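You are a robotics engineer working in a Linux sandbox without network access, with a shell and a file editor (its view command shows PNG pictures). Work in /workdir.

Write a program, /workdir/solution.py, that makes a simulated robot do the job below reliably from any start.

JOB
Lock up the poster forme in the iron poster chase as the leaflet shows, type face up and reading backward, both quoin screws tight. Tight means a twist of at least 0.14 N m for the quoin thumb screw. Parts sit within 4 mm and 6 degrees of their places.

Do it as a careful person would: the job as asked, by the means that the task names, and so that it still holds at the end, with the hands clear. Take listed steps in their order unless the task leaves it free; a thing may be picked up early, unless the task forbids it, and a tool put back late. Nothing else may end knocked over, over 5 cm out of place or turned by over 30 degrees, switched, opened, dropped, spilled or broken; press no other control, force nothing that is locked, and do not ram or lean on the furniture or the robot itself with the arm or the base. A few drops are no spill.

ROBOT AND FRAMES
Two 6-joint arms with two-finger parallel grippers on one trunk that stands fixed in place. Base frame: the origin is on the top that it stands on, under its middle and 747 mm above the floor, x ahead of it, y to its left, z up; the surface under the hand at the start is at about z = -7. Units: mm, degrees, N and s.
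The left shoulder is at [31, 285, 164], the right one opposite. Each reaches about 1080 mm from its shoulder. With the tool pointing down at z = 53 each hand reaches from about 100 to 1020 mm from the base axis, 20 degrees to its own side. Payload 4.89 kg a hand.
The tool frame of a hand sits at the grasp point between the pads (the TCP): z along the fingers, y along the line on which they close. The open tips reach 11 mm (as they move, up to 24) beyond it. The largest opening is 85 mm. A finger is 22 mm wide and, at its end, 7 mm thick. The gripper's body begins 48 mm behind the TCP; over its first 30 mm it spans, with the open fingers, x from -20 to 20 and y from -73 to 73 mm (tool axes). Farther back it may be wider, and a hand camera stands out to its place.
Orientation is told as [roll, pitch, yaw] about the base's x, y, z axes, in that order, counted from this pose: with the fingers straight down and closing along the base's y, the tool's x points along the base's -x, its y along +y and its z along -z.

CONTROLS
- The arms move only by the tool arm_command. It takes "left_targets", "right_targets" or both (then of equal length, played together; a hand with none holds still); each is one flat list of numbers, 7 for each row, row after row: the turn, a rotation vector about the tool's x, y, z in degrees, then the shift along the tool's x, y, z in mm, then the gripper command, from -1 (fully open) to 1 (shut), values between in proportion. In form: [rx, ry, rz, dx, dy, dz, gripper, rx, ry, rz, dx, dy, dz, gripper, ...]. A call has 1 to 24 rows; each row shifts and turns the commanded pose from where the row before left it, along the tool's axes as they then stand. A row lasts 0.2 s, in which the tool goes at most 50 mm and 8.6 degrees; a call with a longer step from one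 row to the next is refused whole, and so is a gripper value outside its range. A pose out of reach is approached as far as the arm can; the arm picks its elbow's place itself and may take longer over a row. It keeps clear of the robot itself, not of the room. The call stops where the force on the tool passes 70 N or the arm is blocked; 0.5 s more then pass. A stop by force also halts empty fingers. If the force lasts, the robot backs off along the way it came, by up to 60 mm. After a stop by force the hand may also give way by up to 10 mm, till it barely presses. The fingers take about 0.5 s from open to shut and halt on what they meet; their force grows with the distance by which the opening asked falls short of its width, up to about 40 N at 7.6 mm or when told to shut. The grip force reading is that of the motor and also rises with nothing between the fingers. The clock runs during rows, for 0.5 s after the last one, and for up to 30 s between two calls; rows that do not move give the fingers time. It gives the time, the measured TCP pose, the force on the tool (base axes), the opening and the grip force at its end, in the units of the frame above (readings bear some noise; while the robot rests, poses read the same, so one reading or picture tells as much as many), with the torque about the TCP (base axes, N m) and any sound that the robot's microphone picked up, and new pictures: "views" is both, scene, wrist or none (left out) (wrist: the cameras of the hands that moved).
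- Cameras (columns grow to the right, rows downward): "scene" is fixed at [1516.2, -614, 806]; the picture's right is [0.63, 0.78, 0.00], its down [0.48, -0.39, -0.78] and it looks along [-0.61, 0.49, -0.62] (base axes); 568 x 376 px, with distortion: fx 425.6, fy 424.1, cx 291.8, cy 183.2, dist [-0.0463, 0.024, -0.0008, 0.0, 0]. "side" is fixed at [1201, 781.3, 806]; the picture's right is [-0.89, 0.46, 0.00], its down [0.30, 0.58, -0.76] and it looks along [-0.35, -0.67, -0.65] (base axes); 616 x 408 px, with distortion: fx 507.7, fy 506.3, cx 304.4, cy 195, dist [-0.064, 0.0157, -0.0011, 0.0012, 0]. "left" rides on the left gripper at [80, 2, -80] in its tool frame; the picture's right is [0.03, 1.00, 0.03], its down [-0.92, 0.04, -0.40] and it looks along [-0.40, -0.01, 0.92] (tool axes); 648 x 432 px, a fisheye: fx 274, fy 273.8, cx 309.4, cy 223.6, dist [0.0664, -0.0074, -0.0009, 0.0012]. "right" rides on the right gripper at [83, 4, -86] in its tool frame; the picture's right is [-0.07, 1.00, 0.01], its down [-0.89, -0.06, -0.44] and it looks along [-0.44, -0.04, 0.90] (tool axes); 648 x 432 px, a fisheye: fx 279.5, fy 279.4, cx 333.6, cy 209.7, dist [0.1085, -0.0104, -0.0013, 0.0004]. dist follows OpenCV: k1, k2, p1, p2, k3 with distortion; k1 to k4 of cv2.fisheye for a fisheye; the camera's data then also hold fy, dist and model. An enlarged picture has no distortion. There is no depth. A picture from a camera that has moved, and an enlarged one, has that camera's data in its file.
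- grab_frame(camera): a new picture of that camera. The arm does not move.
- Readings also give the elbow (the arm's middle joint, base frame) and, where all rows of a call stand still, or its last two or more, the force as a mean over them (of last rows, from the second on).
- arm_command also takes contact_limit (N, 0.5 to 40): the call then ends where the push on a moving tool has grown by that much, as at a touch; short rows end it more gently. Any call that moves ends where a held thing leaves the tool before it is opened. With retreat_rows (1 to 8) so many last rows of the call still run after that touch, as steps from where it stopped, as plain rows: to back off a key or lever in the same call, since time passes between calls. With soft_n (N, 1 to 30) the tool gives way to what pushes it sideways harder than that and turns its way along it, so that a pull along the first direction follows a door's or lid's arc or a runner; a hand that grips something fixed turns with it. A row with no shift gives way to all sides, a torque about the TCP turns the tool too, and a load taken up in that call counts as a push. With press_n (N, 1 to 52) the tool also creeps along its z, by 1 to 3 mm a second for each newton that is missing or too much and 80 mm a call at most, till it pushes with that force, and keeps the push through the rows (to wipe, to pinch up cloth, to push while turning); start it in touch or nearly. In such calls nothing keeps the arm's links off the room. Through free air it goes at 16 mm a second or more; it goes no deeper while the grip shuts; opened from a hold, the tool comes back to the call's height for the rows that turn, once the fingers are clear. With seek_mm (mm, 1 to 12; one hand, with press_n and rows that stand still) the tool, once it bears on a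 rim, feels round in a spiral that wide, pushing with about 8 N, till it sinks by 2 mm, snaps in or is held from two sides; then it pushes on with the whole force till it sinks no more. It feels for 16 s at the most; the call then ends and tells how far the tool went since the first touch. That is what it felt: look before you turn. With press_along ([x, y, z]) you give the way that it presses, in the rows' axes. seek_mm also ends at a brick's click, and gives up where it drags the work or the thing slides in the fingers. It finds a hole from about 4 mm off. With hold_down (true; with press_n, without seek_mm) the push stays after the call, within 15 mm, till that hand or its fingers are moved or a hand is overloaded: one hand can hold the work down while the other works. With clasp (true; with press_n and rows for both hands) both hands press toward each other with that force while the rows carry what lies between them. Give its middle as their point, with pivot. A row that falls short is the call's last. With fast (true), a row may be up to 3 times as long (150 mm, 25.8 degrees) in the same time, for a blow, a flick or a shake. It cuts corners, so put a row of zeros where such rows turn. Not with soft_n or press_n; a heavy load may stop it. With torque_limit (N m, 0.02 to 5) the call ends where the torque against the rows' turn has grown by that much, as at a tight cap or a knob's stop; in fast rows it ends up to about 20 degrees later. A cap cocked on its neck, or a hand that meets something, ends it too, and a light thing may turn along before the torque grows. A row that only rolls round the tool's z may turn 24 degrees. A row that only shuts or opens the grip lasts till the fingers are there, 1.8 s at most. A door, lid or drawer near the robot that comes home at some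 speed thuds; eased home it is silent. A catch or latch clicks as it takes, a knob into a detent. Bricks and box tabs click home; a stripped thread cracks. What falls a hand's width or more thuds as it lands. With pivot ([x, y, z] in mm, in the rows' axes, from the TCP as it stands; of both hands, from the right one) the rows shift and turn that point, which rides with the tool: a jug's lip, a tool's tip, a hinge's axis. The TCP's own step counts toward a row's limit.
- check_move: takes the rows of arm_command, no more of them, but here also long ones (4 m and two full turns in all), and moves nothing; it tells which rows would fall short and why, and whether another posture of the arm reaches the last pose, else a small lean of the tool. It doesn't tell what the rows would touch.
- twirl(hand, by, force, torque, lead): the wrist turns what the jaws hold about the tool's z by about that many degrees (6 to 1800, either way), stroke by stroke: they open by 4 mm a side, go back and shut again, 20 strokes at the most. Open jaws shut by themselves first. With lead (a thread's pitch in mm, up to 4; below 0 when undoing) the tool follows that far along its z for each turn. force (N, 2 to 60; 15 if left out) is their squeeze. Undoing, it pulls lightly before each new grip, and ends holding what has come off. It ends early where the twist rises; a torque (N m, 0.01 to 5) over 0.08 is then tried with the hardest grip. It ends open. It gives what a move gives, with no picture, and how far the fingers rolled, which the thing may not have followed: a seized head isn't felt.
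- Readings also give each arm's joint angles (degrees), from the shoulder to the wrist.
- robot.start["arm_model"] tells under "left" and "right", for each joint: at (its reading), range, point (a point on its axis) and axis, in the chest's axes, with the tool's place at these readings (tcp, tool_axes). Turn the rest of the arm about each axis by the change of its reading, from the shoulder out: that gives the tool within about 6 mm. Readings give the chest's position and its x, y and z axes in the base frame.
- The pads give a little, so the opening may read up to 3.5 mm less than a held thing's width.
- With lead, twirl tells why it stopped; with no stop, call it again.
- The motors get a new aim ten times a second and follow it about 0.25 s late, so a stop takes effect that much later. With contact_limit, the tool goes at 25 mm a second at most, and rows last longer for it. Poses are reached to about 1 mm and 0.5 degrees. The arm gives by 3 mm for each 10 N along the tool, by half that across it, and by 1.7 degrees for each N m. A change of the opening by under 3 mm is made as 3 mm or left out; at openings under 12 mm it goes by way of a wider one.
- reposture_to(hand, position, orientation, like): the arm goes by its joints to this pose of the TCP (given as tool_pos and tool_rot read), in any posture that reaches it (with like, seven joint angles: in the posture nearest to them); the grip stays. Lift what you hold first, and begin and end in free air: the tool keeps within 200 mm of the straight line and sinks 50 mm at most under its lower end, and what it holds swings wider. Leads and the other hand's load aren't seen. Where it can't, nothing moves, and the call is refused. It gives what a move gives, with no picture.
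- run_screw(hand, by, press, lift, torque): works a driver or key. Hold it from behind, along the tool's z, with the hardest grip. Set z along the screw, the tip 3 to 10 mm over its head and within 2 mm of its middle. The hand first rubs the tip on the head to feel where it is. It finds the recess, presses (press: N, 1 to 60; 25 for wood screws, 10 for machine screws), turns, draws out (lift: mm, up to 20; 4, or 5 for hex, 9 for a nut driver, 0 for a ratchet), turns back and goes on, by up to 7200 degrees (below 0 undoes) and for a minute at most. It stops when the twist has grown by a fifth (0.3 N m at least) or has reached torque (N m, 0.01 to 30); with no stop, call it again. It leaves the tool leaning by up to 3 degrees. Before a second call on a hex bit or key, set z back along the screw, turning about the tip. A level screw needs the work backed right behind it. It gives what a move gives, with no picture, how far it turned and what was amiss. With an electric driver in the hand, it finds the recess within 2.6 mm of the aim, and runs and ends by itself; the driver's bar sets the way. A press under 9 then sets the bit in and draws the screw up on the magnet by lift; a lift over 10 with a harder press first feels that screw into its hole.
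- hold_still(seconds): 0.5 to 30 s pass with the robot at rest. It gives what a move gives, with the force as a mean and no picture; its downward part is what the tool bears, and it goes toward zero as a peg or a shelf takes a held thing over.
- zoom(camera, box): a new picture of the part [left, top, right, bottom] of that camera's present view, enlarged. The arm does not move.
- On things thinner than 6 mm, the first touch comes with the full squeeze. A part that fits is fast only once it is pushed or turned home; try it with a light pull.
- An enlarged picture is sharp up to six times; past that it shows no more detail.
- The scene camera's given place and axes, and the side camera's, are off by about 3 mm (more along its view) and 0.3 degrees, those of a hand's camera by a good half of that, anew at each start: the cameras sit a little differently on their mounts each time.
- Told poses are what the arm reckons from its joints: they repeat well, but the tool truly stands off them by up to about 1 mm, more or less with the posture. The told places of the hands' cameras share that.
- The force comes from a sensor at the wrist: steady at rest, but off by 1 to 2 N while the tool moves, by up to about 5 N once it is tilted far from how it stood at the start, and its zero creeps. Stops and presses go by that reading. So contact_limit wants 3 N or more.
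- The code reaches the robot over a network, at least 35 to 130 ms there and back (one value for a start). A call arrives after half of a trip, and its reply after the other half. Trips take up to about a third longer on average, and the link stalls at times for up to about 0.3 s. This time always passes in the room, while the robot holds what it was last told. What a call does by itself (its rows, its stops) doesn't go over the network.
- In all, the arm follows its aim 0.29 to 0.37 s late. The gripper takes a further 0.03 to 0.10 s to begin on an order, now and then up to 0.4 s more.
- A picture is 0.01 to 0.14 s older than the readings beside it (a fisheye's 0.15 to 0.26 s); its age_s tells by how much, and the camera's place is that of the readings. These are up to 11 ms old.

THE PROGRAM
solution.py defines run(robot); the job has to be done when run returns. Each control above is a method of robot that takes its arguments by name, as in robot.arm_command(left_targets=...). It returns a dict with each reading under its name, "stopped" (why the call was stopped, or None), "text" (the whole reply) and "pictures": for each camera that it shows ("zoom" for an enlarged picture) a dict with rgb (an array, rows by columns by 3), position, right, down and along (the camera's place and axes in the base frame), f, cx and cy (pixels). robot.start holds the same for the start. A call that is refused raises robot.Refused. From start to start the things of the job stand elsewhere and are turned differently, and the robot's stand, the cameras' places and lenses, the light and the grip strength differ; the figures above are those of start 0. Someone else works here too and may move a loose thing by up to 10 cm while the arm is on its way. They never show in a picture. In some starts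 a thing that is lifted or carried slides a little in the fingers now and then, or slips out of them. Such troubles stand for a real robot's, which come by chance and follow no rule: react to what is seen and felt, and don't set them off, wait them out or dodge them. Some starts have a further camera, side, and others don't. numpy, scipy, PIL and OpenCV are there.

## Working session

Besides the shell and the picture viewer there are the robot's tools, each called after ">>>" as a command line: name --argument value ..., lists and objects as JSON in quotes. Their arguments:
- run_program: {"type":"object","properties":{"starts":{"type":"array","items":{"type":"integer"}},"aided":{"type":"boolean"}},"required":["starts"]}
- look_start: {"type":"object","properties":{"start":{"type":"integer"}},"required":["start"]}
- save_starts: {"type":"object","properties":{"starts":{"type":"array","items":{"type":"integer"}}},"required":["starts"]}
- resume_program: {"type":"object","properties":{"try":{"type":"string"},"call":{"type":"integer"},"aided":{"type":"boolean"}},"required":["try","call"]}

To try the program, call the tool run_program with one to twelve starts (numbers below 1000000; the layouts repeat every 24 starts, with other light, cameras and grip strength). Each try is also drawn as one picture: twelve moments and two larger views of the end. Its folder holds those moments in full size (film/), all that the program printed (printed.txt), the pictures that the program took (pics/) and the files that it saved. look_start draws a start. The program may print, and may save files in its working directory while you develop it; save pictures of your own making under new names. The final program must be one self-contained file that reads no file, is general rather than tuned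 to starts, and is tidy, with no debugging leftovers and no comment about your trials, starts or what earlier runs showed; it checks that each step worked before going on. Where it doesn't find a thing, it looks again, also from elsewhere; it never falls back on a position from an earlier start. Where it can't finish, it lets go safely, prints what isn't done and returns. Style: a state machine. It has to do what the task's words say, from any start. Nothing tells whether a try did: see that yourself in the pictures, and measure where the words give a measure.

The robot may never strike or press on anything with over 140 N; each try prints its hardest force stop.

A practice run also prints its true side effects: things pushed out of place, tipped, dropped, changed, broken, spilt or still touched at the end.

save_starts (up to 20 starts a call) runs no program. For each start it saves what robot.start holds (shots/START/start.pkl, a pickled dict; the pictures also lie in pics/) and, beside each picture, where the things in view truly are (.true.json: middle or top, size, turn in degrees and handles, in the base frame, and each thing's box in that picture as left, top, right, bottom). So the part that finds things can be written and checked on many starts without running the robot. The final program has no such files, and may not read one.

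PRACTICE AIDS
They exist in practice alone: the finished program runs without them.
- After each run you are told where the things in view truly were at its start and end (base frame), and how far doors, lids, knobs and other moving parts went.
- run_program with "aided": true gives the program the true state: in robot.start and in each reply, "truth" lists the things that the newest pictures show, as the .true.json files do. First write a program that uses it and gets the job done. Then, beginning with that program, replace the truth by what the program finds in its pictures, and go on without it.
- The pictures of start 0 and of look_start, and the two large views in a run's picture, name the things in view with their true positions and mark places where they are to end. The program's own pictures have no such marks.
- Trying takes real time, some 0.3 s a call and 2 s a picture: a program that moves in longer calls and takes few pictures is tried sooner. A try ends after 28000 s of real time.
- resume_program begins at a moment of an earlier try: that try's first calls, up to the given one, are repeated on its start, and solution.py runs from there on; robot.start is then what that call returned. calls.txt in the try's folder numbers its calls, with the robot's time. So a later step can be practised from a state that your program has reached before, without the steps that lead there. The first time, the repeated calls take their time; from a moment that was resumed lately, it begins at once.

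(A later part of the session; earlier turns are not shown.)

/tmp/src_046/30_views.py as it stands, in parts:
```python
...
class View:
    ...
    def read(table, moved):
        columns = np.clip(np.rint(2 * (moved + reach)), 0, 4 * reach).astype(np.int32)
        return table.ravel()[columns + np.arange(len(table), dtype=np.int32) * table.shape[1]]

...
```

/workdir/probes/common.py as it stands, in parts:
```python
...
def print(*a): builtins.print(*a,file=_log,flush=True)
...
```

View /workdir/runs/046_start279/film.png

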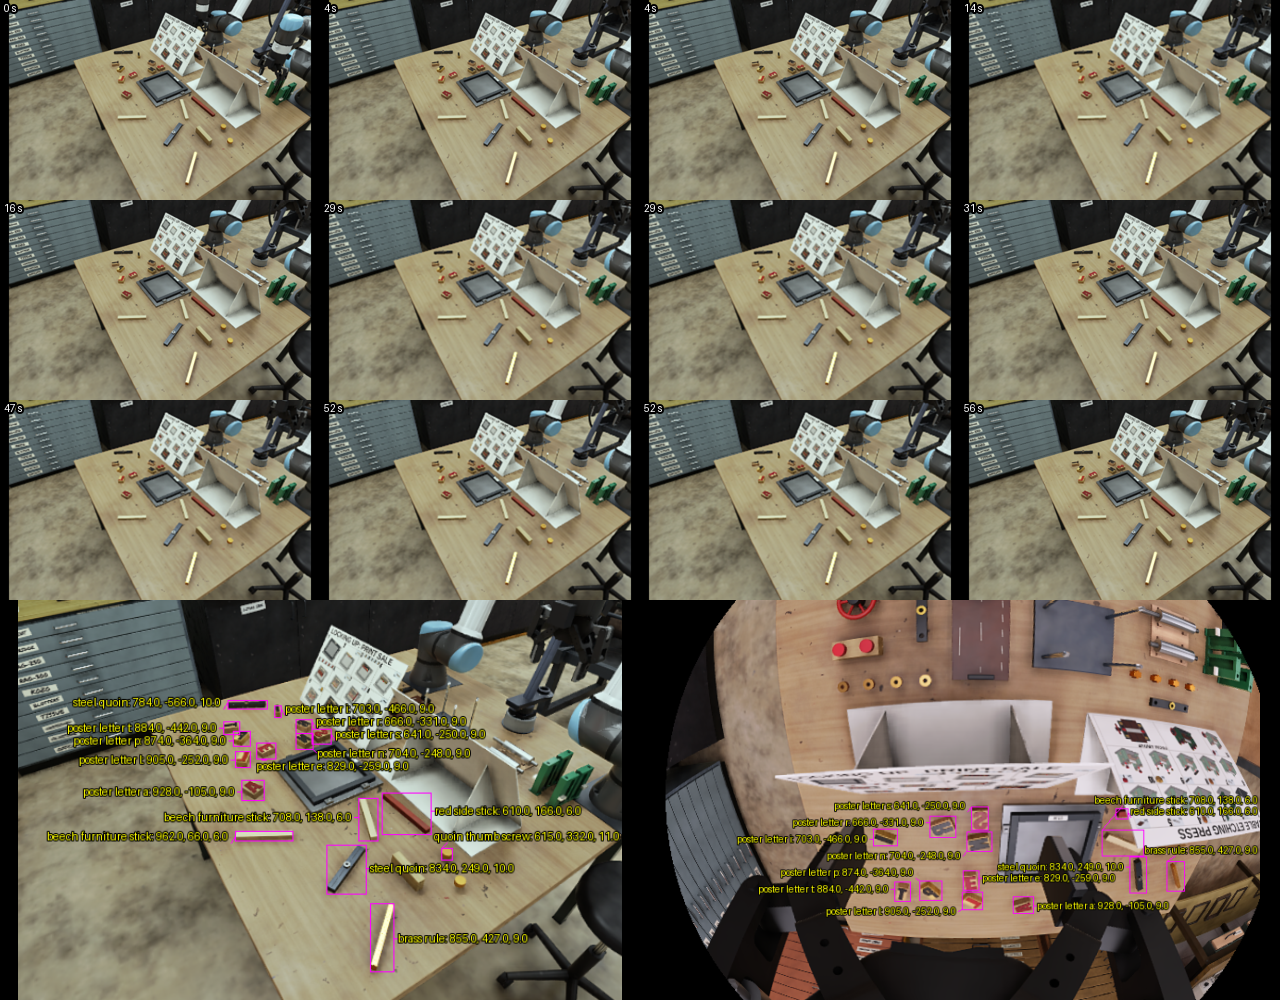

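```bash
cd /workdir && cat src/34_fixtures.py src/48_bench.py; ls runs/046_start279/pics; head -c 1500 runs/046_start279/calls2.txt
```

```text
# ----------------------------------------------------------------------------
# Finding the chase and the standing cards
# ----------------------------------------------------------------------------
SCALES = np.arange(0.88, 1.13, 0.03)


def find_chase(view, low, high, z, step):
    """The pose, scale and support of the chase in one view; its white label tells which wall is the head."""
    def best_fit(guesses):
        spans = dict(x=1.7 * step, y=1.7 * step, rz=step, scale=0.02)
        fits = [(scale, *fit([view], CHASE.scaled(scale), pose, spans)) for pose, scale in guesses]
        scale, pose, growth, support = max(fits, key=last, default=(1.0, np.eye(4), 1.0, 0.0))
        return pose, scale * growth, support

    chart = Chart([view], low, high, step)
    guesses = [(pose, scale) for scale in SCALES for pose in chart.search(CHASE.scaled(scale), z, 2, 180)]
    found, size, _ = best_fit(guesses)
    labels = [size * (Box.standing(40, 8, LOW, LOW).points(2) + Y * (depth + WALL) / 2) for depth in INSIDE[::-1]]
    ways = [found @ turn(Z * spin) for spin in range(0, 360, 90)]
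    whiteness = [view.colours(view.project(carry(way, label))).mean() for way, label in zip(ways, 2 * labels)]
    heads = [way for way, white in zip(ways, whiteness) if white > sorted(whiteness)[-2] + 35]
    return best_fit(itertools.product(heads, SCALES))


def calibrate(views, pose, scale, offsets):
    """Fit the chase, at the height that was felt, and the hands' cameras to each other.

    Returns the pose, the scale and the support, and for each arm its camera's
    correction and how far its told poses lie off.
    """
    arms = list(dict.fromkeys(view.arm for view in views))
    lenses = {view.arm: shift(carry(inverse(view.tool), view.eye)) for view in views}
    pose, growth, _ = fit(views, CHASE.scaled(scale), pose, dict(x=6, y=6, rz=1, scale=0.05))
    state = pose, scale * growth, {arm: (np.eye(4), offsets[arm]) for arm in arms}

    def changed(numbers):
        hands = {arm: (lenses[arm] @ shift(own[:3]) @ turn(own[3:6]) @ inverse(lenses[arm]) @ state[2][arm][0],
                       state[2][arm][1] + [*own[6:], 0]) for arm, own in zip(arms, numbers[4:].reshape(-1, 8))}
        return state[0] @ flat(*numbers[:2], 0, numbers[2]), state[1] * (1 + numbers[3]), hands

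    def trace(numbers):
        moved, size, hands = changed(numbers)
        return [carry(view.tool @ inverse(view.tool @ hands[view.arm][0]) @ shift(hands[view.arm][1]) @ moved,
                      size * CHASE.points[mask]) for view, mask in zip(views, seen)]

    shape = CHASE.scaled(state[1]).at(pose)
    seen = [view.sees(shape.points, [box.grown(-0.5) for box in shape.solids]) for view in views]
    spreads = [5, 5, 1, 0.05] + [0.5, 0.5, 0.8, 0.1, 0.1, 0.1, 0.2, 0.2] * len(arms)
    for coarse in (6, 3, 1.5, 1):
        numbers, support = align(views, trace, [shape.tangents[mask] for mask in seen], [], spreads, coarse)
        state = changed(numbers)
    return state[0], state[1], support.mean(), state[2]


def find_cards(views, chase_pose, z, exact=()):
    """The standing cards behind the chase's head, as placed shapes; the exact views have the last word."""
    region = Box.between([-520, 80, -100], [520, 460, 100]).at(chase_pose)
    corners = region.grown(240).points(1e4)
    chart, cards = Chart(views, corners.min(0), corners.max(0), 8), []

    def refined(pose, scale, play, witnesses=views):
        spans = dict(x=play, y=1.5 * play, rz=play / 6, scale=0.012)
        pose, growth, support = fit(witnesses, CARD.scaled(scale), pose, spans, [one.solids[0] for one in cards])
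        return pose, scale * growth, support

    def judged(pose, scale):
        """The cameras disagree a little, so each view bears the card out by itself."""
        pose, scale, _ = refined(pose, scale, 3)
        screens, spans = [one.solids[0] for one in cards], dict(x=2, y=2, z=2, rz=0.3)
        return pose, scale, np.mean([fit([view], CARD.scaled(scale), pose, spans, screens)[2] for view in views])

    while len(cards) < 2:
        feet = [CHASE.solids[-1].at(chase_pose), *(one.solids[1] for one in cards)]
        feet = [foot.grown([-15, -15, 3]) for foot in feet]
        allowed = (region.distance(chart.points(z)) < 0) & chart.outside([foot.grown(30) for foot in feet])
        tries = [refined(pose, scale, 10) for scale in np.arange(0.9, 1.11, 0.025)
                 for pose in chart.search(CARD.scaled(scale), z, 6, allowed=allowed)
                 if not any(CARD.solids[1].grown([-25, -25, 0]).at(pose).meets(foot) for foot in feet)]
        tries = [judged(*refined(pose, scale, 4)[:2]) for pose, scale, _ in sorted(tries, key=last)[-10:]]
        pose, scale, support = max(tries, key=last, default=(None, None, 0.0))
        if support < 0.48:
            break
        was=pose#D
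        for play in (6, 4, 2) if exact else ():
            pose, scale, _ = refined(pose, scale, play, exact)
        print('card',f([support,scale],3),f((pose-was)[:2,3]),f(carry(inverse(chase_pose),pose[:3,3])))#D
        cards.append(CARD.scaled(scale).at(pose))
    return cards


# ----------------------------------------------------------------------------
# What is known of the things on the bench
# ----------------------------------------------------------------------------
FORME = [["beech stick"], "TNIRP", ["rule"], "ELAS", ["beech stick"], ["quoin"]]
PLAY, WITHIN_A_PUSH = 0.1, 25.0


class Bench:
    def __init__(self):
        self.chase, self.scale = np.eye(4), 1.0
        self.cards, self.parts = [], []
        self.extent = np.empty((0, 2))
        self.step = 0  # the index of the first part that is not in its place

    @property
    def top(self):
        return self.chase[2, 3] - self.scale * PLATE_THICKNESS

    @property
    def plate(self):
        """The room over the chase's plate."""
        return Box.standing(*self.scale * PLATE, -PLATE_THICKNESS, 60).at(self.chase)

    def lay_out(self):
        """List the parts in the leaflet's order, each with its place in the chase."""
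        self.parts = []
        (left, head), rows = self.scale * INSIDE / 2 * [-1, 1], []

        def add(kind, x, y, z=0.0, yaw=0.0):
            self.parts.append(Part(kind, SHAPES[kind].scaled(self.scale), place=self.chase @ flat(x, y, z, yaw)))

        for row in FORME:
            right = left
            for kind in row:
                width, depth, _ = self.scale * SHAPES[kind].size + PLAY
                rows.append((kind, right + width / 2, head - depth / 2))
                right += width
            head -= depth
        right = left + self.scale * SHAPES["rule"].size[0] + 4 * PLAY
        stick = self.scale * SHAPES["side stick"].size[1]
        bosses = [(rows[-1][1] + 1.2, (head + depth - self.scale * INSIDE[1] / 2) / 2), ((right + stick - left) / 2, 0)]
        for entry in rows[:-1]:
            add(*entry)
        add("side stick", right + stick / 2, 0, yaw=90)
        add("quoin", *bosses[0])
        add("quoin", *bosses[1], yaw=90)
        for boss in bosses:
            add("screw", *boss, self.scale * BOSS_TOP)
        self.parts.append(Part("block", SHAPES["block"].scaled(self.scale)))

    @property
    def steps(self):
        return [part for part in self.parts if part.place is not None]

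    def locks(self):
        """For the foot and the side: the stick, the quoin behind it and the quoin's screw."""
        return [self.steps[-6::2], self.steps[-5::2]]

    def screens(self):
        return [one.solids[0] for one in self.cards]

    def tall(self):
        """The cards, with room at their sides, and their struts; the leaflet needs room above it too."""
        boxes = []
        for face, _, *struts in (one.solids for one in self.cards):
            extra = 13.5 * Z * (face.pose[:3, 2] @ self.chase[:3, 1] > 0)
            boxes += [Box(face.pose @ shift(extra), face.half + extra + 12 * Y), *struts]
        return boxes

    def fixtures(self):
        """The chase, the cards' feet, and the space behind the cards, where other work lies."""
        behind = Box.between([-450, 335, -20], [450, 650, 150])
        feet = [one.solids[1].at(shift(Z * (self.top + 2 - one.solids[1].pose[2, 3]))) for one in self.cards]
        return [*(box.at(self.chase) for box in (*CHASE.scaled(self.scale).solids, behind)), *feet]

    def note_extent(self):
        """The bench's top reaches at least as far as things have been seen to lie on it."""
        boxes = [CHASE.solids[-1].at(self.chase), *(one.solids[1] for one in self.cards)]
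        corners = [box.points(1e4)[:, :2] for box in (*boxes, *(part.hull for part in self.lying()))]
        corners = np.vstack([self.extent, *corners])
        self.extent = np.array([corners.min(0), corners.max(0)])

    def supports(self, points):
        """Which points are known to lie over the bench."""
        return ((points[..., :2] > self.extent[0]) & (points[..., :2] < self.extent[1])).all(-1)

    def in_chase(self, points):
        return (np.abs(carry(inverse(self.chase), points)[..., :2]) < self.scale * INSIDE / 2).all(-1)

    def ground(self, points):
        """The height of the bench, the chase's bed or the type that is set, under each point."""
        heights = np.where(self.in_chase(points), self.chase[2, 3], self.top)
        for part in self.lying(self.parts[self.step:]):
            if part.kind in (*GLYPHS, "rule"):
                over = part.hull.grown(1e3 * Z).distance(points) < 2
                heights = np.where(over, part.pose[2, 3] + part.shape.size[2], heights)
        return heights

    def settled(self, part, pose):
        """The pose in which a part comes to lie when it is let go."""
        part = Part(part.kind, part.shape, pose)
        stand = pose @ inverse(part.rest)
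        return flat(*part.middle[:2], self.ground(part.middle), heading(stand[:, 0])) @ part.rest

    def neighbours(self, part):
        return [box.grown(-0.7) for box in self.low([part]) if box.distance(part.middle) < 110]

    def shows(self, view, part, share=0.3):
        """Whether enough of a part's top is in sight."""
        top = part.shape.at(part.rest).upper_half().points
        return view.sees(carry(part.pose @ inverse(part.rest), top)).mean() > share

    def confirm(self, views, part, play):
        """Refine a part's pose by the views, or forget it if they don't bear it out."""
        rest, near = part.rest, self.neighbours(part)
        score, pose = weigh(views, part, rest, part.pose @ inverse(rest), play, near)
        guesses = [(0, 8), (0, 15)]
        if part.shape.size[0] > 100 and not self.in_chase(part.middle):
            guesses += [(lengthwise, 12) for lengthwise in range(-96, 97, 24) if lengthwise]
        for lengthwise, wider in guesses:
            if score < CLEAR:
                rival, moved = weigh(views, part, rest, part.pose @ shift(X * lengthwise) @ inverse(rest), wider, near)
                if rival > max(score + 0.05, BELIEVABLE) + 0.07 * bool(lengthwise):
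                    score, pose = rival, moved
        dump('see',views[-1],part,part.pose,[(b.pose,b.half) for b in near])#D
        if part.kind == "screw" and not part.near_place(20, 3):
            rival, tipped = weigh_screw(views, part, pose, (pose @ inverse(rest))[2, 3], near)
            if rival > max(score + 0.07, CLEAR - 0.09):
                score, pose = rival, tipped
        if part.kind in ("N", "S") and not self.in_chase(part.middle):
            rival, spun = weigh(views, part, rest, pose @ inverse(rest) @ turn(Z * 180), 1, near)
            part.lead += score - rival
            print('  lead',f([score,rival,part.lead],2))#D
            if part.lead < 0:
                score, pose, part.lead = rival, spun, -part.lead
        print('  see',part.kind,f(score,2),'moved',f((pose-part.pose)[:2,3]),f(turn_between(part.pose,pose)[2]),'at',f(carry(inverse(part.place),pose[:3,3])[:2]) if part.place is not None else '')#D
        if not look_alike(views, part, pose, score, self.parts, near) and score > BELIEVABLE - 0.1:
            part.pose = pose
        else:
            part.forget()
        return part.pose is not None

    def take_stock(self, views, spot, held):
        """Check the parts that the views show round a spot, and look there for those that are lost."""
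        for part in self.lying(held):
            clear = [view for view in views if self.shows(view, part, 0.9)]
            if clear and not self.in_chase(part.middle) and norm(part.middle - spot) < 170:
                self.confirm(clear, part, 5)
        for _, quoin, screw in self.locks():
            if screw.pose is None and quoin.near_place(15, 6):
                seats = (quoin.pose @ shift(Z * self.scale * (BOSS_TOP - depth)) for depth in (FREE_DEPTH, 10, STEM))
                score, pose = max((weigh(views, screw, np.eye(4), seat) for seat in seats), key=first)
                screw.pose = pose if score > CLEAR else None
        chart = Chart(views, spot - 230, spot + 230, 1.5)
        identify(chart, self.parts, self.top, self.low(held), FACES)
        bed = self.chase[2, 3]
        taken = [box for box in self.low(held) if box.pose[2, 3] > bed]
        identify(chart, self.parts, bed, taken, FACES, self.in_chase(chart.points(bed)))
        chart = Chart(views, spot - 170, spot + 170, 1.5)
        for part in self.steps:
            if part.pose is None and part.last_seen is not None and len(views) > 1:
                part.pose = find_perched(chart, part, self.top, self.low(held))

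    def check_forme(self, views):
        """Refine the poses of the parts in the chase; two views also show if one rides on its neighbours."""
        for part in self.lying(self.covered()):
            if self.in_chase(part.middle) and self.confirm(views, part, 3) and len(views) > 1 and part.kind != "screw":
                near, rest = self.neighbours(part), part.rest
                level = weigh(views, part, rest, part.pose @ inverse(rest), 1, near)[0]
                score, pose = weigh_perched(views, part, part.pose, 5, near)
                if score>level+0.06 and abs(pose[2,3]-part.pose[2,3])>2: print('  rides?',part.kind,f([level,score],2),f(pose[2,3]-part.pose[2,3]),f(norm(views[0].eye-views[1].eye),0))#D
                if score > max(level + 0.1, CLEAR) and pose[2, 3] > part.pose[2, 3] + 5:
                    part.pose = pose

    def lying(self, without=()):
        return [part for part in self.parts if part.pose is not None and part not in without]

    def loose(self, without=()):
        """The parts of the forme that have not been brought to their places yet."""
        done = [part for index, part in enumerate(self.steps)
                if part.near_place(WITHIN_A_PUSH if index <= self.step else 6, 8)]
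        return [part for part in self.lying([*without, *done]) if part.place is not None]

    def covered(self):
        """The parts that have a loose one lying on top of them."""
        return [part for part in self.lying() for other in self.loose([part])
                if other.middle[2] > part.middle[2] + 10 and other.hull.meets(part.hull.at(shift(Z * 12)))]

    def crowding(self, part):
        """The loose parts round this one, the nearest first."""
        distances = {other: part.hull.distance(other.hull.points(10)).min() for other in self.loose([part])}
        return [other for other in sorted(distances, key=distances.get) if distances[other] < 110]

    def low(self, without=()):
        return [*self.fixtures(), *(box for part in self.lying(without) for box in part.boxes())]


000_left.json
000_left.png
000_right.json
000_right.png
000_scene.json
000_scene.png
000_side.json
000_side.png
003_scene.json
003_scene.png
004_side.json
004_side.png
006_right.json
006_right.png
008_left.json
008_left.png
013_scene.json
013_scene.png
014_side.json
014_side.png
016_right.json
016_right.png
018_left.json
018_left.png
023_scene.json
023_scene.png
024_side.json
024_side.png
026_right.json
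026_right.png
028_left.json
028_left.png
1 right arm_command 326.7 -286.1 429.4 P -0 167 429 0 -0 0 F -0.2 -0.3 -0.6 o 85.2 
2 left arm_command 326.8 285.9 430.0 P 0 166 430 0 -0 -0 F -0.7 0.0 0.0 o 85.2 
5 right arm_command 327.1 -286.2 429.5 P -0 167 430 0 -0 0 F -0.2 -0.1 -0.5 o 85.2 
7 left arm_command 327.0 286.0 430.2 P 0 167 430 0 -0 -0 F -0.6 -0.4 -0.2 o 85.2 
9 left arm_command 374.8 292.1 425.3 P -1 214 425 -0 -0 0 F -0.7 -0.6 0.3 o 85.2 the left upper arm leant on something, up to 31 N stopped in row 4 (left hand): the arm was blocked (upper arm on something outside); the commanded pose is now the measured one
10 right arm_command 327.2 -286.0 458.8 P 0 167 459 0 -0 0 F -0.6 -0.1 0.7 o 85.2 the left upper arm leant on something, up to 13 N
11 left arm_command 374.2 291.3 454.1 P -1 213 454 -0 0 -0 F -0.6 -0.4 -0.2 o 85.2 the left upper arm leant on something, up to 23 N
14 right arm_command 327.1 -286.0 459.3 P 0 167 459 0 -0 0 F -0.3 -0.1 0.3 o 85.2 
16 left arm_command 374.1 291.5 454.7 P -1 213 455 -0 -0 0 F -0.5 0.0 -0.1 o 85.2 
18 left arm_command 393.7 294.2 438.9 P -2 231 439 -0 0 0 F -0.4 0.4 0.3 o 85.2 the left upper arm leant on something, up to 84 N stopped in row 3 (left hand): the arm was blocked (upper arm on something outside); the commanded pose is now the measured one
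19 right arm_command 326.8 -286.4 488.2 P -0 166 488 -0 0 -0 F -0.7 0.4 0.5 o 85.2 the left upper arm leant on something, up to 39 N
20 left arm_command 393.0 293.4 468.7 P -1 230 469 -0 0 0 F -0.1 -0.2 0.1 o 85.2 the left u
```

```bash
cd /workdir && python - <<'E'
from PIL import Image
import glob
a=Image.open('runs/046_start279/pics/000_side.png'); b=Image.open('runs/046_start279/pics/000_scene.png')
d=glob.glob('runs/*start255')[0]; print(d)
c=Image.open(d+'/pics/000_scene.png')
l=Image.open('runs/046_start279/pics/008_left.png')
W=Image.new('RGB',(1400,1000))
W.paste(a,(0,0)); W.paste(b.crop((400,50,568,250)).resize((504,600)),(0,400)); W.paste(c.crop((400,50,568,250)).resize((420,500)),(510,450)); W.paste(l,(620,0))
W.save('v/a.png')
E
grep -l "leant" runs/*/log.txt; head -20 runs/*start255/calls2.txt | cut -c1-150; grep -h leant runs/0[34]*/log.txt | cut -c1-150 | head -40
```

```text
runs/045_start255
runs/021_start63/log.txt
runs/022_start63/log.txt
runs/026_start74/log.txt
runs/026_start75/log.txt
runs/026_start78/log.txt
runs/026_start84/log.txt
runs/026_start86/log.txt
runs/027_start111/log.txt
runs/034_start145/log.txt
runs/034_start147/log.txt
runs/034_start149/log.txt
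runs/034_start164/log.txt
runs/045_start255/log.txt
runs/045_start264/log.txt
runs/045_start272/log.txt
runs/046_start279/log.txt
1 right arm_command 653.3 -281.7 429.9 P 0 494 430 0 -0 0 F 0.1 -0.2 -0.4 o 85.2 
2 left arm_command 442.9 170.4 429.9 P 16 337 430 0 -0 -16 F 0.0 0.2 0.1 o 85.2 
5 right arm_command 653.4 -281.8 430.0 P 0 494 430 0 -0 0 F 0.1 -0.4 -0.3 o 85.2 
7 left arm_command 442.8 170.5 429.6 P 16 337 430 0 -0 -16 F -0.1 0.1 0.2 o 85.2 
9 left arm_command 414.7 298.2 419.7 P -2 251 420 -0 -0 -0 F 0.4 0.2 0.1 o 85.2 
10 right arm_command 767.9 -47.3 199.0 P 19 742 199 -12 -2 -11 F 0.3 0.3 0.2 o 85.2 
11 right arm_command 767.9 -47.4 198.9 P 19 742 199 -12 -2 -11 F 0.5 0.0 0.4 o 85.2 
13 right arm_command 670.2 -87.7 88.7 P 17 553 89 7 1 156 F -0.2 -0.8 -0.4 o 85.2 
14 right arm_command 664.2 -90.0 82.2 P 17 541 82 8 2 167 F 1.0 -0.7 0.2 o 85.2 
15 right arm_command 664.0 -90.0 82.2 P 17 541 82 8 2 167 F 1.0 -0.5 0.3 o 85.2 
17 right arm_command 716.4 -84.0 132.4 P 16 562 132 15 3 1 F 0.2 -0.5 -0.7 o 85.2 
18 right arm_command 716.4 -84.0 132.4 P 16 562 132 15 3 1 F 0.4 -0.6 -0.8 o 85.2 
20 right arm_command 720.8 -45.8 179.9 P 20 700 180 -12 -2 -160 F 0.3 -0.2 0.4 o 85.2 
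21 right arm_command 721.0 -46.0 180.0 P 20 700 180 -12 -2 -160 F 0.5 0.0 0.1 o 85.2 
23 right arm_command 762.3 -17.1 78.8 P 20 699 79 -0 0 -163 F 0.4 0.1 0.0 o 0.0 
24 right arm_command 762.2 -17.5 58.2 P 20 699 58 -0 0 -163 F 0.3 -0.7 0.5 o 0.0 
25 right arm_command 762.4 -17.1 33.8 P 20 699 34 -0 0 -163 F 0.4 -0.3 1.4 o 0.0 stopped in row 13 (right hand): the force on the tool changed by as m
26 right arm_command 762.5 -17.2 36.7 P 20 699 37 -0 0 -163 F 0.2 -0.4 -0.3 o 0.0 
27 right arm_command 762.4 -17.0 33.5 P 20 699 34 -0 0 -163 F 0.7 -0.3 0.3 o 0.0 stopped in row 7 (right hand): the force on the tool changed by as mu
28 right arm_command 762.2 -17.0 83.3 P 20 699 83 -0 0 -163 F 0.3 0.0 0.1 o 0.0 
  !! 317 the left forearm leant on something, up to 14 N
  !! 312 the right forearm leant on something, up to 22 N
  !! 313 the right forearm leant on something, up to 22 N
  !! 314 the right forearm leant on something, up to 19 N stopped in row 5 (right hand): the force on the tool changed by as much as was asked; the co
  !! 315 the right forearm leant on something, up to 13 N
  !! 316 the right forearm leant on something, up to 13 N
  !! 490 the right forearm leant on something, up to 13 N
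  !! 59 the left forearm leant on something, up to 80 N stopped in row 11 (left hand): the arm was blocked (forearm on something outside); the command
  !! 105 the left forearm leant on something, up to 79 N stopped in row 11 (left hand): the arm was blocked (forearm on something outside); the comman
  !! 151 the left forearm leant on something, up to 19 N stopped in row 6 (left hand): the arm was blocked (forearm on something outside); the command
  !! 153 the left forearm leant on something, up to 37 N
  !! 154 the left forearm leant on something, up to 37 N
  !! 197 the left forearm leant on something, up to 81 N stopped in row 11 (left hand): the arm was blocked (forearm on something outside); the comman
  !! 243 the left forearm leant on something, up to 81 N stopped in row 11 (left hand): the arm was blocked (forearm on something outside); the comman
  !! 289 the left forearm leant on something, up to 81 N stopped in row 11 (left hand): the arm was blocked (forearm on something outside); the comman
  !! 335 the left forearm leant on something, up to 80 N stopped in row 11 (left hand): the arm was blocked (forearm on something outside); the comman
  !! 381 the left forearm leant on something, up to 81 N stopped in row 11 (left hand): the arm was blocked (forearm on something outside); the comman
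  !! 427 the left forearm leant on something, up to 79 N stopped in row 11 (left hand): the arm was blocked (forearm on something outside); the comman
  !! 428 the left forearm leant on something, up to 11 N
  !! 429 the left forearm leant on something, up to 45 N
  !! 430 the left forearm leant on something, up to 47 N
  !! 473 the left forearm leant on something, up to 82 N stopped in row 10 (left hand): the arm was blocked (forearm on something outside); the comman
  !! 519 the left forearm leant on something, up to 81 N stopped in row 11 (left hand): the arm was blocked (forearm on something outside); the comman
  !! 565 the left forearm leant on something, up to 82 N stopped in row 11 (left hand): the arm was blocked (forearm on something outside); the comman
  !! 611 the left forearm leant on something, up to 81 N stopped in row 11 (left hand): the arm was blocked (forearm on something outside); the comman
  !! 918 the right forearm leant on something, up to 10 N fingers rolled: 720.0 strokes: 6
  !! 919 the right forearm leant on something, up to 5 N
  !! 920 the right forearm leant on something, up to 32 N fingers rolled: 213.0 strokes: 4 stopped: the twist at the wrist rose to the torque asked fo
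  !! 921 the right forearm leant on something, up to 23 N
  !! 922 the right forearm leant on something, up to 15 N
  !! 923 the right forearm leant on something, up to 15 N
  !! 924 the right forearm leant on something, up to 15 N
  !! 925 the right forearm leant on something, up to 13 N
  !! 926 the right forearm leant on something, up to 11 N
  !! 927 the right forearm leant on something, up to 11 N
  !! 928 the right forearm leant on something, up to 11 N
  !! 929 the right forearm leant on something, up to 9 N
  !! 930 the right forearm leant on something, up to 9 N
  !! 931 the right forearm leant on something, up to 12 N
  !! 932 the right forearm leant on something, up to 12 N
```

View /workdir/v/a.png

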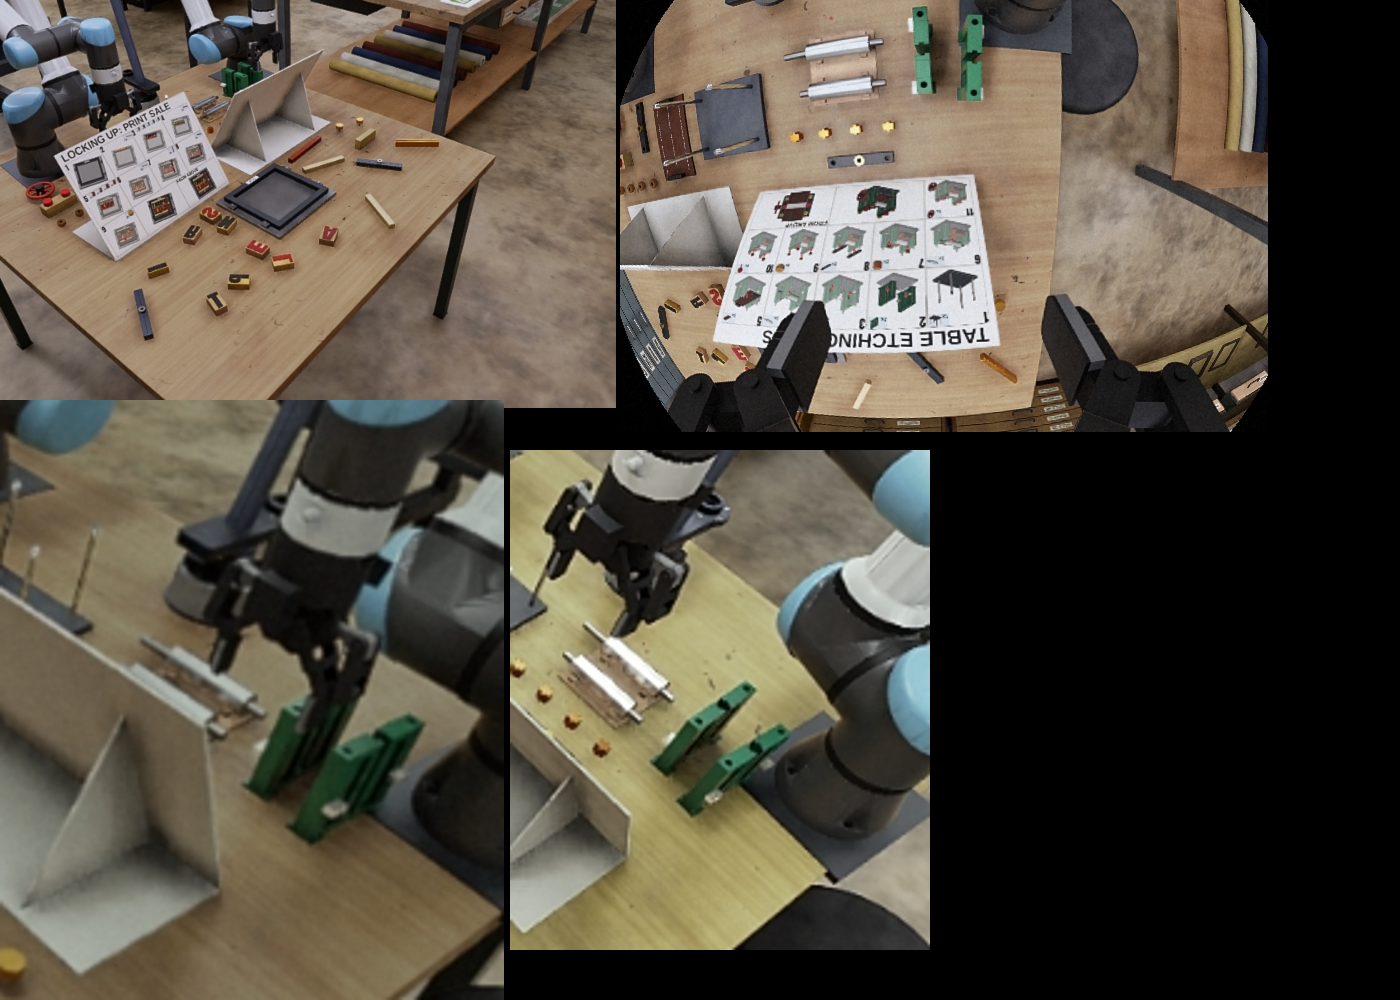

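```bash
cd /workdir && for r in 045_start255 045_start264 045_start272 034_start145 034_start147 034_start149 034_start164 027_start111; do echo == $r; grep -B1 leant runs/$r/calls2.txt | cut -c1-150 | head -8; done
python - <<'E'
import glob,re,numpy as np
for d in sorted(glob.glob('runs/04[2-6]_*')):
    try: L=open(d+'/calls2.txt').read().splitlines()
    except: continue
    sw={'left':[], 'right':[]}
    for l in L:
        w=l.split()
        if len(w)>8 and w[1] in sw and w[6]=='P': sw[w[1]].append(float(w[7]))
    s=int(d.split('start')[1])
    print(d[5:],s%24,'L',sw['left'][0],min(sw['left']),'R',sw['right'][0],min(sw['right']),end=' | ')
E
```

```text
== 045_start255
259 right arm_command 413.1 -296.3 420.7 P -2 249 421 0 0 0 F 0.2 -0.2 -0.7 o 60.0 
260 left arm_command 855.9 427.4 64.1 P -10 684 64 0 0 -31 F 0.6 -0.3 0.1 o 46.8 the left upper arm leant on something, up to 15 N
== 045_start264
1080 left arm_command 704.3 327.2 59.8 P 5 733 60 -45 -25 24 F 2.1 -1.9 -2.7 o 38.0 
1081 left arm_command 679.0 352.6 66.6 P -22 417 67 11 41 52 F -2.7 0.8 -1.6 o 60.8 the left upper arm leant on something, up to 7 N
== 045_start272
266 right arm_command 805.5 -417.6 62.8 P -23 750 63 -47 41 31 F 1.0 -3.6 -5.6 o 11.5 
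267 right arm_command 805.7 -417.8 25.9 P -23 750 26 -47 41 31 F 0.9 -2.4 -4.3 o 11.5 the right upper arm leant on something, up to 4 N
268 right arm_command 806.9 -418.2 21.6 P -23 752 22 -47 41 31 F 1.1 -3.3 -5.3 o 11.5 the right upper arm leant on something, up to 28 N stopped in ro
269 right arm_command 805.6 -417.7 20.2 P -23 750 20 -47 41 32 F 0.9 -3.3 -2.0 o 23.7 the right upper arm leant on something, up to 19 N
270 right arm_command 805.7 -417.2 60.2 P -23 750 60 -47 41 32 F 0.1 -3.0 -2.6 o 23.7 the right upper arm leant on something, up to 5 N
== 034_start145
316 left arm_command 979.7 77.5 66.2 P 5 805 66 12 30 66 F 0.6 0.7 -1.6 o 16.9 
317 left arm_command 980.3 77.8 64.5 P 5 808 64 12 30 67 F 0.9 0.5 -1.7 o 16.9 the left forearm leant on something, up to 14 N
== 034_start147
311 right arm_command 766.6 -68.7 36.9 P 17 680 37 -0 -2 114 F -0.2 -0.3 -0.6 o 49.3 
312 right arm_command 768.4 -69.8 35.2 P 17 680 35 0 -2 114 F -0.7 -0.4 -0.3 o 49.3 the right forearm leant on something, up to 22 N
313 right arm_command 768.3 -69.8 35.1 P 17 680 35 0 -2 114 F -0.5 -0.3 -0.4 o 49.3 the right forearm leant on something, up to 22 N
314 right arm_command 767.3 -71.0 33.5 P 17 680 34 -0 -2 114 F 0.2 -0.4 2.2 o 49.3 the right forearm leant on something, up to 19 N stopped in row 5 (
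315 right arm_command 767.1 -72.5 33.5 P 17 678 34 -0 -2 114 F -0.1 -0.4 -0.2 o 54.9 the right forearm leant on something, up to 13 N
316 right arm_command 766.1 -71.5 71.9 P 17 678 72 -0 -2 114 F -0.5 -0.6 -0.8 o 54.9 the right forearm leant on something, up to 13 N
--
489 right arm_command 900.5 32.9 84.2 P 17 759 84 21 12 151 F 0.3 0.2 -1.8 o 15.7 
== 034_start149
58 left arm_command 726.5 87.2 56.8 P 16 633 57 -0 -0 -16 F -0.4 -0.4 0.2 o 0.0 
59 left arm_command 733.4 85.9 59.6 P 16 636 60 1 -0 -16 F -0.3 -0.4 0.1 o 0.0 the left forearm leant on something, up to 80 N stopped in row 11 (left
--
104 left arm_command 727.2 87.4 57.1 P 16 634 57 -0 0 -15 F -0.5 -0.2 0.1 o 0.0 
105 left arm_command 733.5 85.9 59.8 P 16 636 60 1 0 -15 F -0.8 -0.3 0.0 o 0.0 the left forearm leant on something, up to 79 N stopped in row 11 (left
--
150 left arm_command 727.4 86.4 56.1 P 16 635 56 -0 -0 -16 F -0.6 -0.2 0.6 o 0.0 
151 left arm_command 727.8 86.1 46.0 P 16 635 46 -0 0 -16 F -0.3 -0.6 0.2 o 0.0 the left forearm leant on something, up to 19 N stopped in row 6 (left
== 034_start164
917 right arm_command 856.0 -21.9 63.1 P 18 782 63 -1 -0 -6 F -0.5 0.9 0.1 o 35.2 
918 right twirl 857.0 -22.3 62.7 P 18 787 63 -1 -0 -6 F -0.1 0.4 0.2 o 35.2 the right forearm leant on something, up to 10 N fingers rolled: 720.0 str
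919 right arm_command 856.9 -22.1 60.6 P 18 787 61 -1 -0 -6 F -0.2 0.4 0.4 o 35.2 the right forearm leant on something, up to 5 N
920 right twirl 857.3 -20.3 64.9 P 18 788 65 -2 0 -7 F 0.2 0.9 -0.5 o 36.0 the right forearm leant on something, up to 32 N fingers rolled: 213.0 stro
921 right arm_command 855.8 -22.0 60.1 P 18 788 60 -2 -0 -7 F -0.6 0.4 0.2 o 32.8 the right forearm leant on something, up to 23 N
922 right hold_still 855.9 -22.2 60.2 P 18 788 60 -2 -0 -7 F -0.4 0.5 0.0 o 32.8 the right forearm leant on something, up to 15 N
923 right hold_still 855.9 -22.3 60.2 P 18 788 60 -2 -0 -7 F -0.4 0.6 0.3 o 32.8 the right forearm leant on something, up to 15 N
924 right arm_command 855.9 -22.2 60.3 P 18 788 60 -2 -0 -7 F -0.3 0.5 0.0 o 24.0 the right forearm leant on something, up to 15 N
== 027_start111
7 left arm_command 327.3 285.8 429.7 P 0 167 430 0 0 0 F -0.3 -0.3 0.0 o 85.2 
9 left arm_command 449.9 365.6 420.3 P -12 269 420 0 0 0 F -0.5 -0.7 0.5 o 85.2 the left upper arm leant on something, up to 12 N
--
605 left arm_command 638.0 411.3 78.7 P -18 417 79 7 13 61 F -0.8 0.3 0.5 o 59.2 
607 left arm_command 637.5 410.7 70.5 P -18 416 70 7 14 61 F -0.9 0.9 0.6 o 42.0 the left upper arm leant on something, up to 20 N
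608 left arm_command 637.6 410.7 69.6 P -18 418 70 7 13 61 F -1.1 0.5 0.2 o 42.0 the left upper arm leant on something, up to 18 N
042_start228 12 L 0.0 -21.0 R 1.0 -22.0 | 042_start229 13 L 1.0 -23.0 R 0.0 -21.0 | 042_start230 14 L 11.0 -20.0 R -5.0 -24.0 | 042_start232 16 L 9.0 -7.0 R -1.0 -11.0 | 042_start233 17 L 11.0 -4.0 R -2.0 -25.0 | 042_start234 18 L 8.0 -32.0 R -0.0 -19.0 | 042_start236 20 L -54.0 -54.0 R 4.0 -11.0 | 042_start237 21 L 5.0 -34.0 R 10.0 -13.0 | 042_start238 22 L 13.0 -13.0 R -4.0 -21.0 | 042_start239 23 L 4.0 -28.0 R -1.0 -20.0 | 042_start244 4 L 12.0 -14.0 R 12.0 -22.0 | 042_start247 7 L 6.0 -10.0 R -0.0 -19.0 | 043_start240 0 L -6.0 -18.0 R 5.0 -34.0 | 043_start241 1 L 18.0 -12.0 R -14.0 -26.0 | 043_start242 2 L 9.0 -15.0 R -2.0 -26.0 | 043_start243 3 L 15.0 -5.0 R 9.0 -24.0 | 043_start245 5 L -11.0 -17.0 R -1.0 -15.0 | 043_start246 6 L 7.0 -29.0 R 4.0 -13.0 | 043_start249 9 L 28.0 -2.0 R -35.0 -35.0 | 043_start254 14 L 9.0 -17.0 R 5.0 -20.0 | 043_start256 16 L 10.0 -28.0 R -6.0 -16.0 | 043_start257 17 L 16.0 -6.0 R -1.0 -25.0 | 043_start261 21 L -13.0 -35.0 R 17.0 -13.0 | 043_start268 4 L 1.0 -15.0 R 1.0 -22.0 | 044_start248 8 L -11.0 -20.0 R 17.0 -25.0 | 044_start250 10 L 8.0 -33.0 R -2.0 -20.0 | 044_start251 11 L 18.0 -15.0 R -5.0 -33.0 | 044_start252 12 L 14.0 -21.0 R -1.0 -22.0 | 044_start253 13 L 11.0 -23.0 R 9.0 -21.0 | 044_start256 16 L 10.0 -28.0 R -6.0 -20.0 | 044_start258 18 L 13.0 -32.0 R -9.0 -19.0 | 044_start259 19 L 25.0 -2.0 R -20.0 -39.0 | 044_start260 20 L -4.0 -18.0 R 16.0 -11.0 | 044_start262 22 L 7.0 -14.0 R -7.0 -22.0 | 044_start263 23 L 9.0 -27.0 R -4.0 -20.0 | 044_start271 7 L 5.0 -11.0 R 4.0 -23.0 | 045_start255 15 L 16.0 -10.0 R 0.0 -22.0 | 045_start264 0 L 7.0 -26.0 R 8.0 -24.0 | 045_start265 1 L 20.0 -12.0 R -6.0 -26.0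 | 045_start266 2 L 8.0 -14.0 R 7.0 -26.0 | 045_start267 3 L 14.0 -3.0 R 6.0 -18.0 | 045_start269 5 L 1.0 -17.0 R 6.0 -15.0 | 045_start270 6 L -4.0 -27.0 R 13.0 -13.0 | 045_start272 8 L -3.0 -15.0 R 12.0 -23.0 | 045_start273 9 L 25.0 -2.0 R -32.0 -47.0 | 045_start274 10 L 15.0 -33.0 R -9.0 -20.0 | 045_start275 11 L 14.0 -15.0 R -13.0 -33.0 | 045_start283 19 L 24.0 -2.0 R -5.0 -39.0 | 046_start276 12 L 7.0 -35.0 R 6.0 -22.0 | 046_start277 13 L 12.0 -23.0 R -4.0 -21.0 | 046_start278 14 L 8.0 -19.0 R 6.0 -13.0 | 046_start279 15 L 0.0 -2.0 R -0.0 -2.0 | 046_start280 16 L 3.0 -22.0 R 6.0 -10.0 | 046_start281 17 L 18.0 -6.0 R 1.0 -25.0 | 046_start282 18 L 14.0 -8.0 R -9.0 -20.0 | 046_start284 20 L 9.0 -8.0 R 8.0 -9.0 | 046_start285 21 L -0.0 -34.0 R 12.0 -13.0 | 046_start286 22 L 7.0 -14.0 R -10.0 -19.0 | 046_start287 23 L 7.0 -29.0 R 8.0 -20.0 | 046_start291 3 L 16.0 -6.0 R -7.0 -24.0 | 
```

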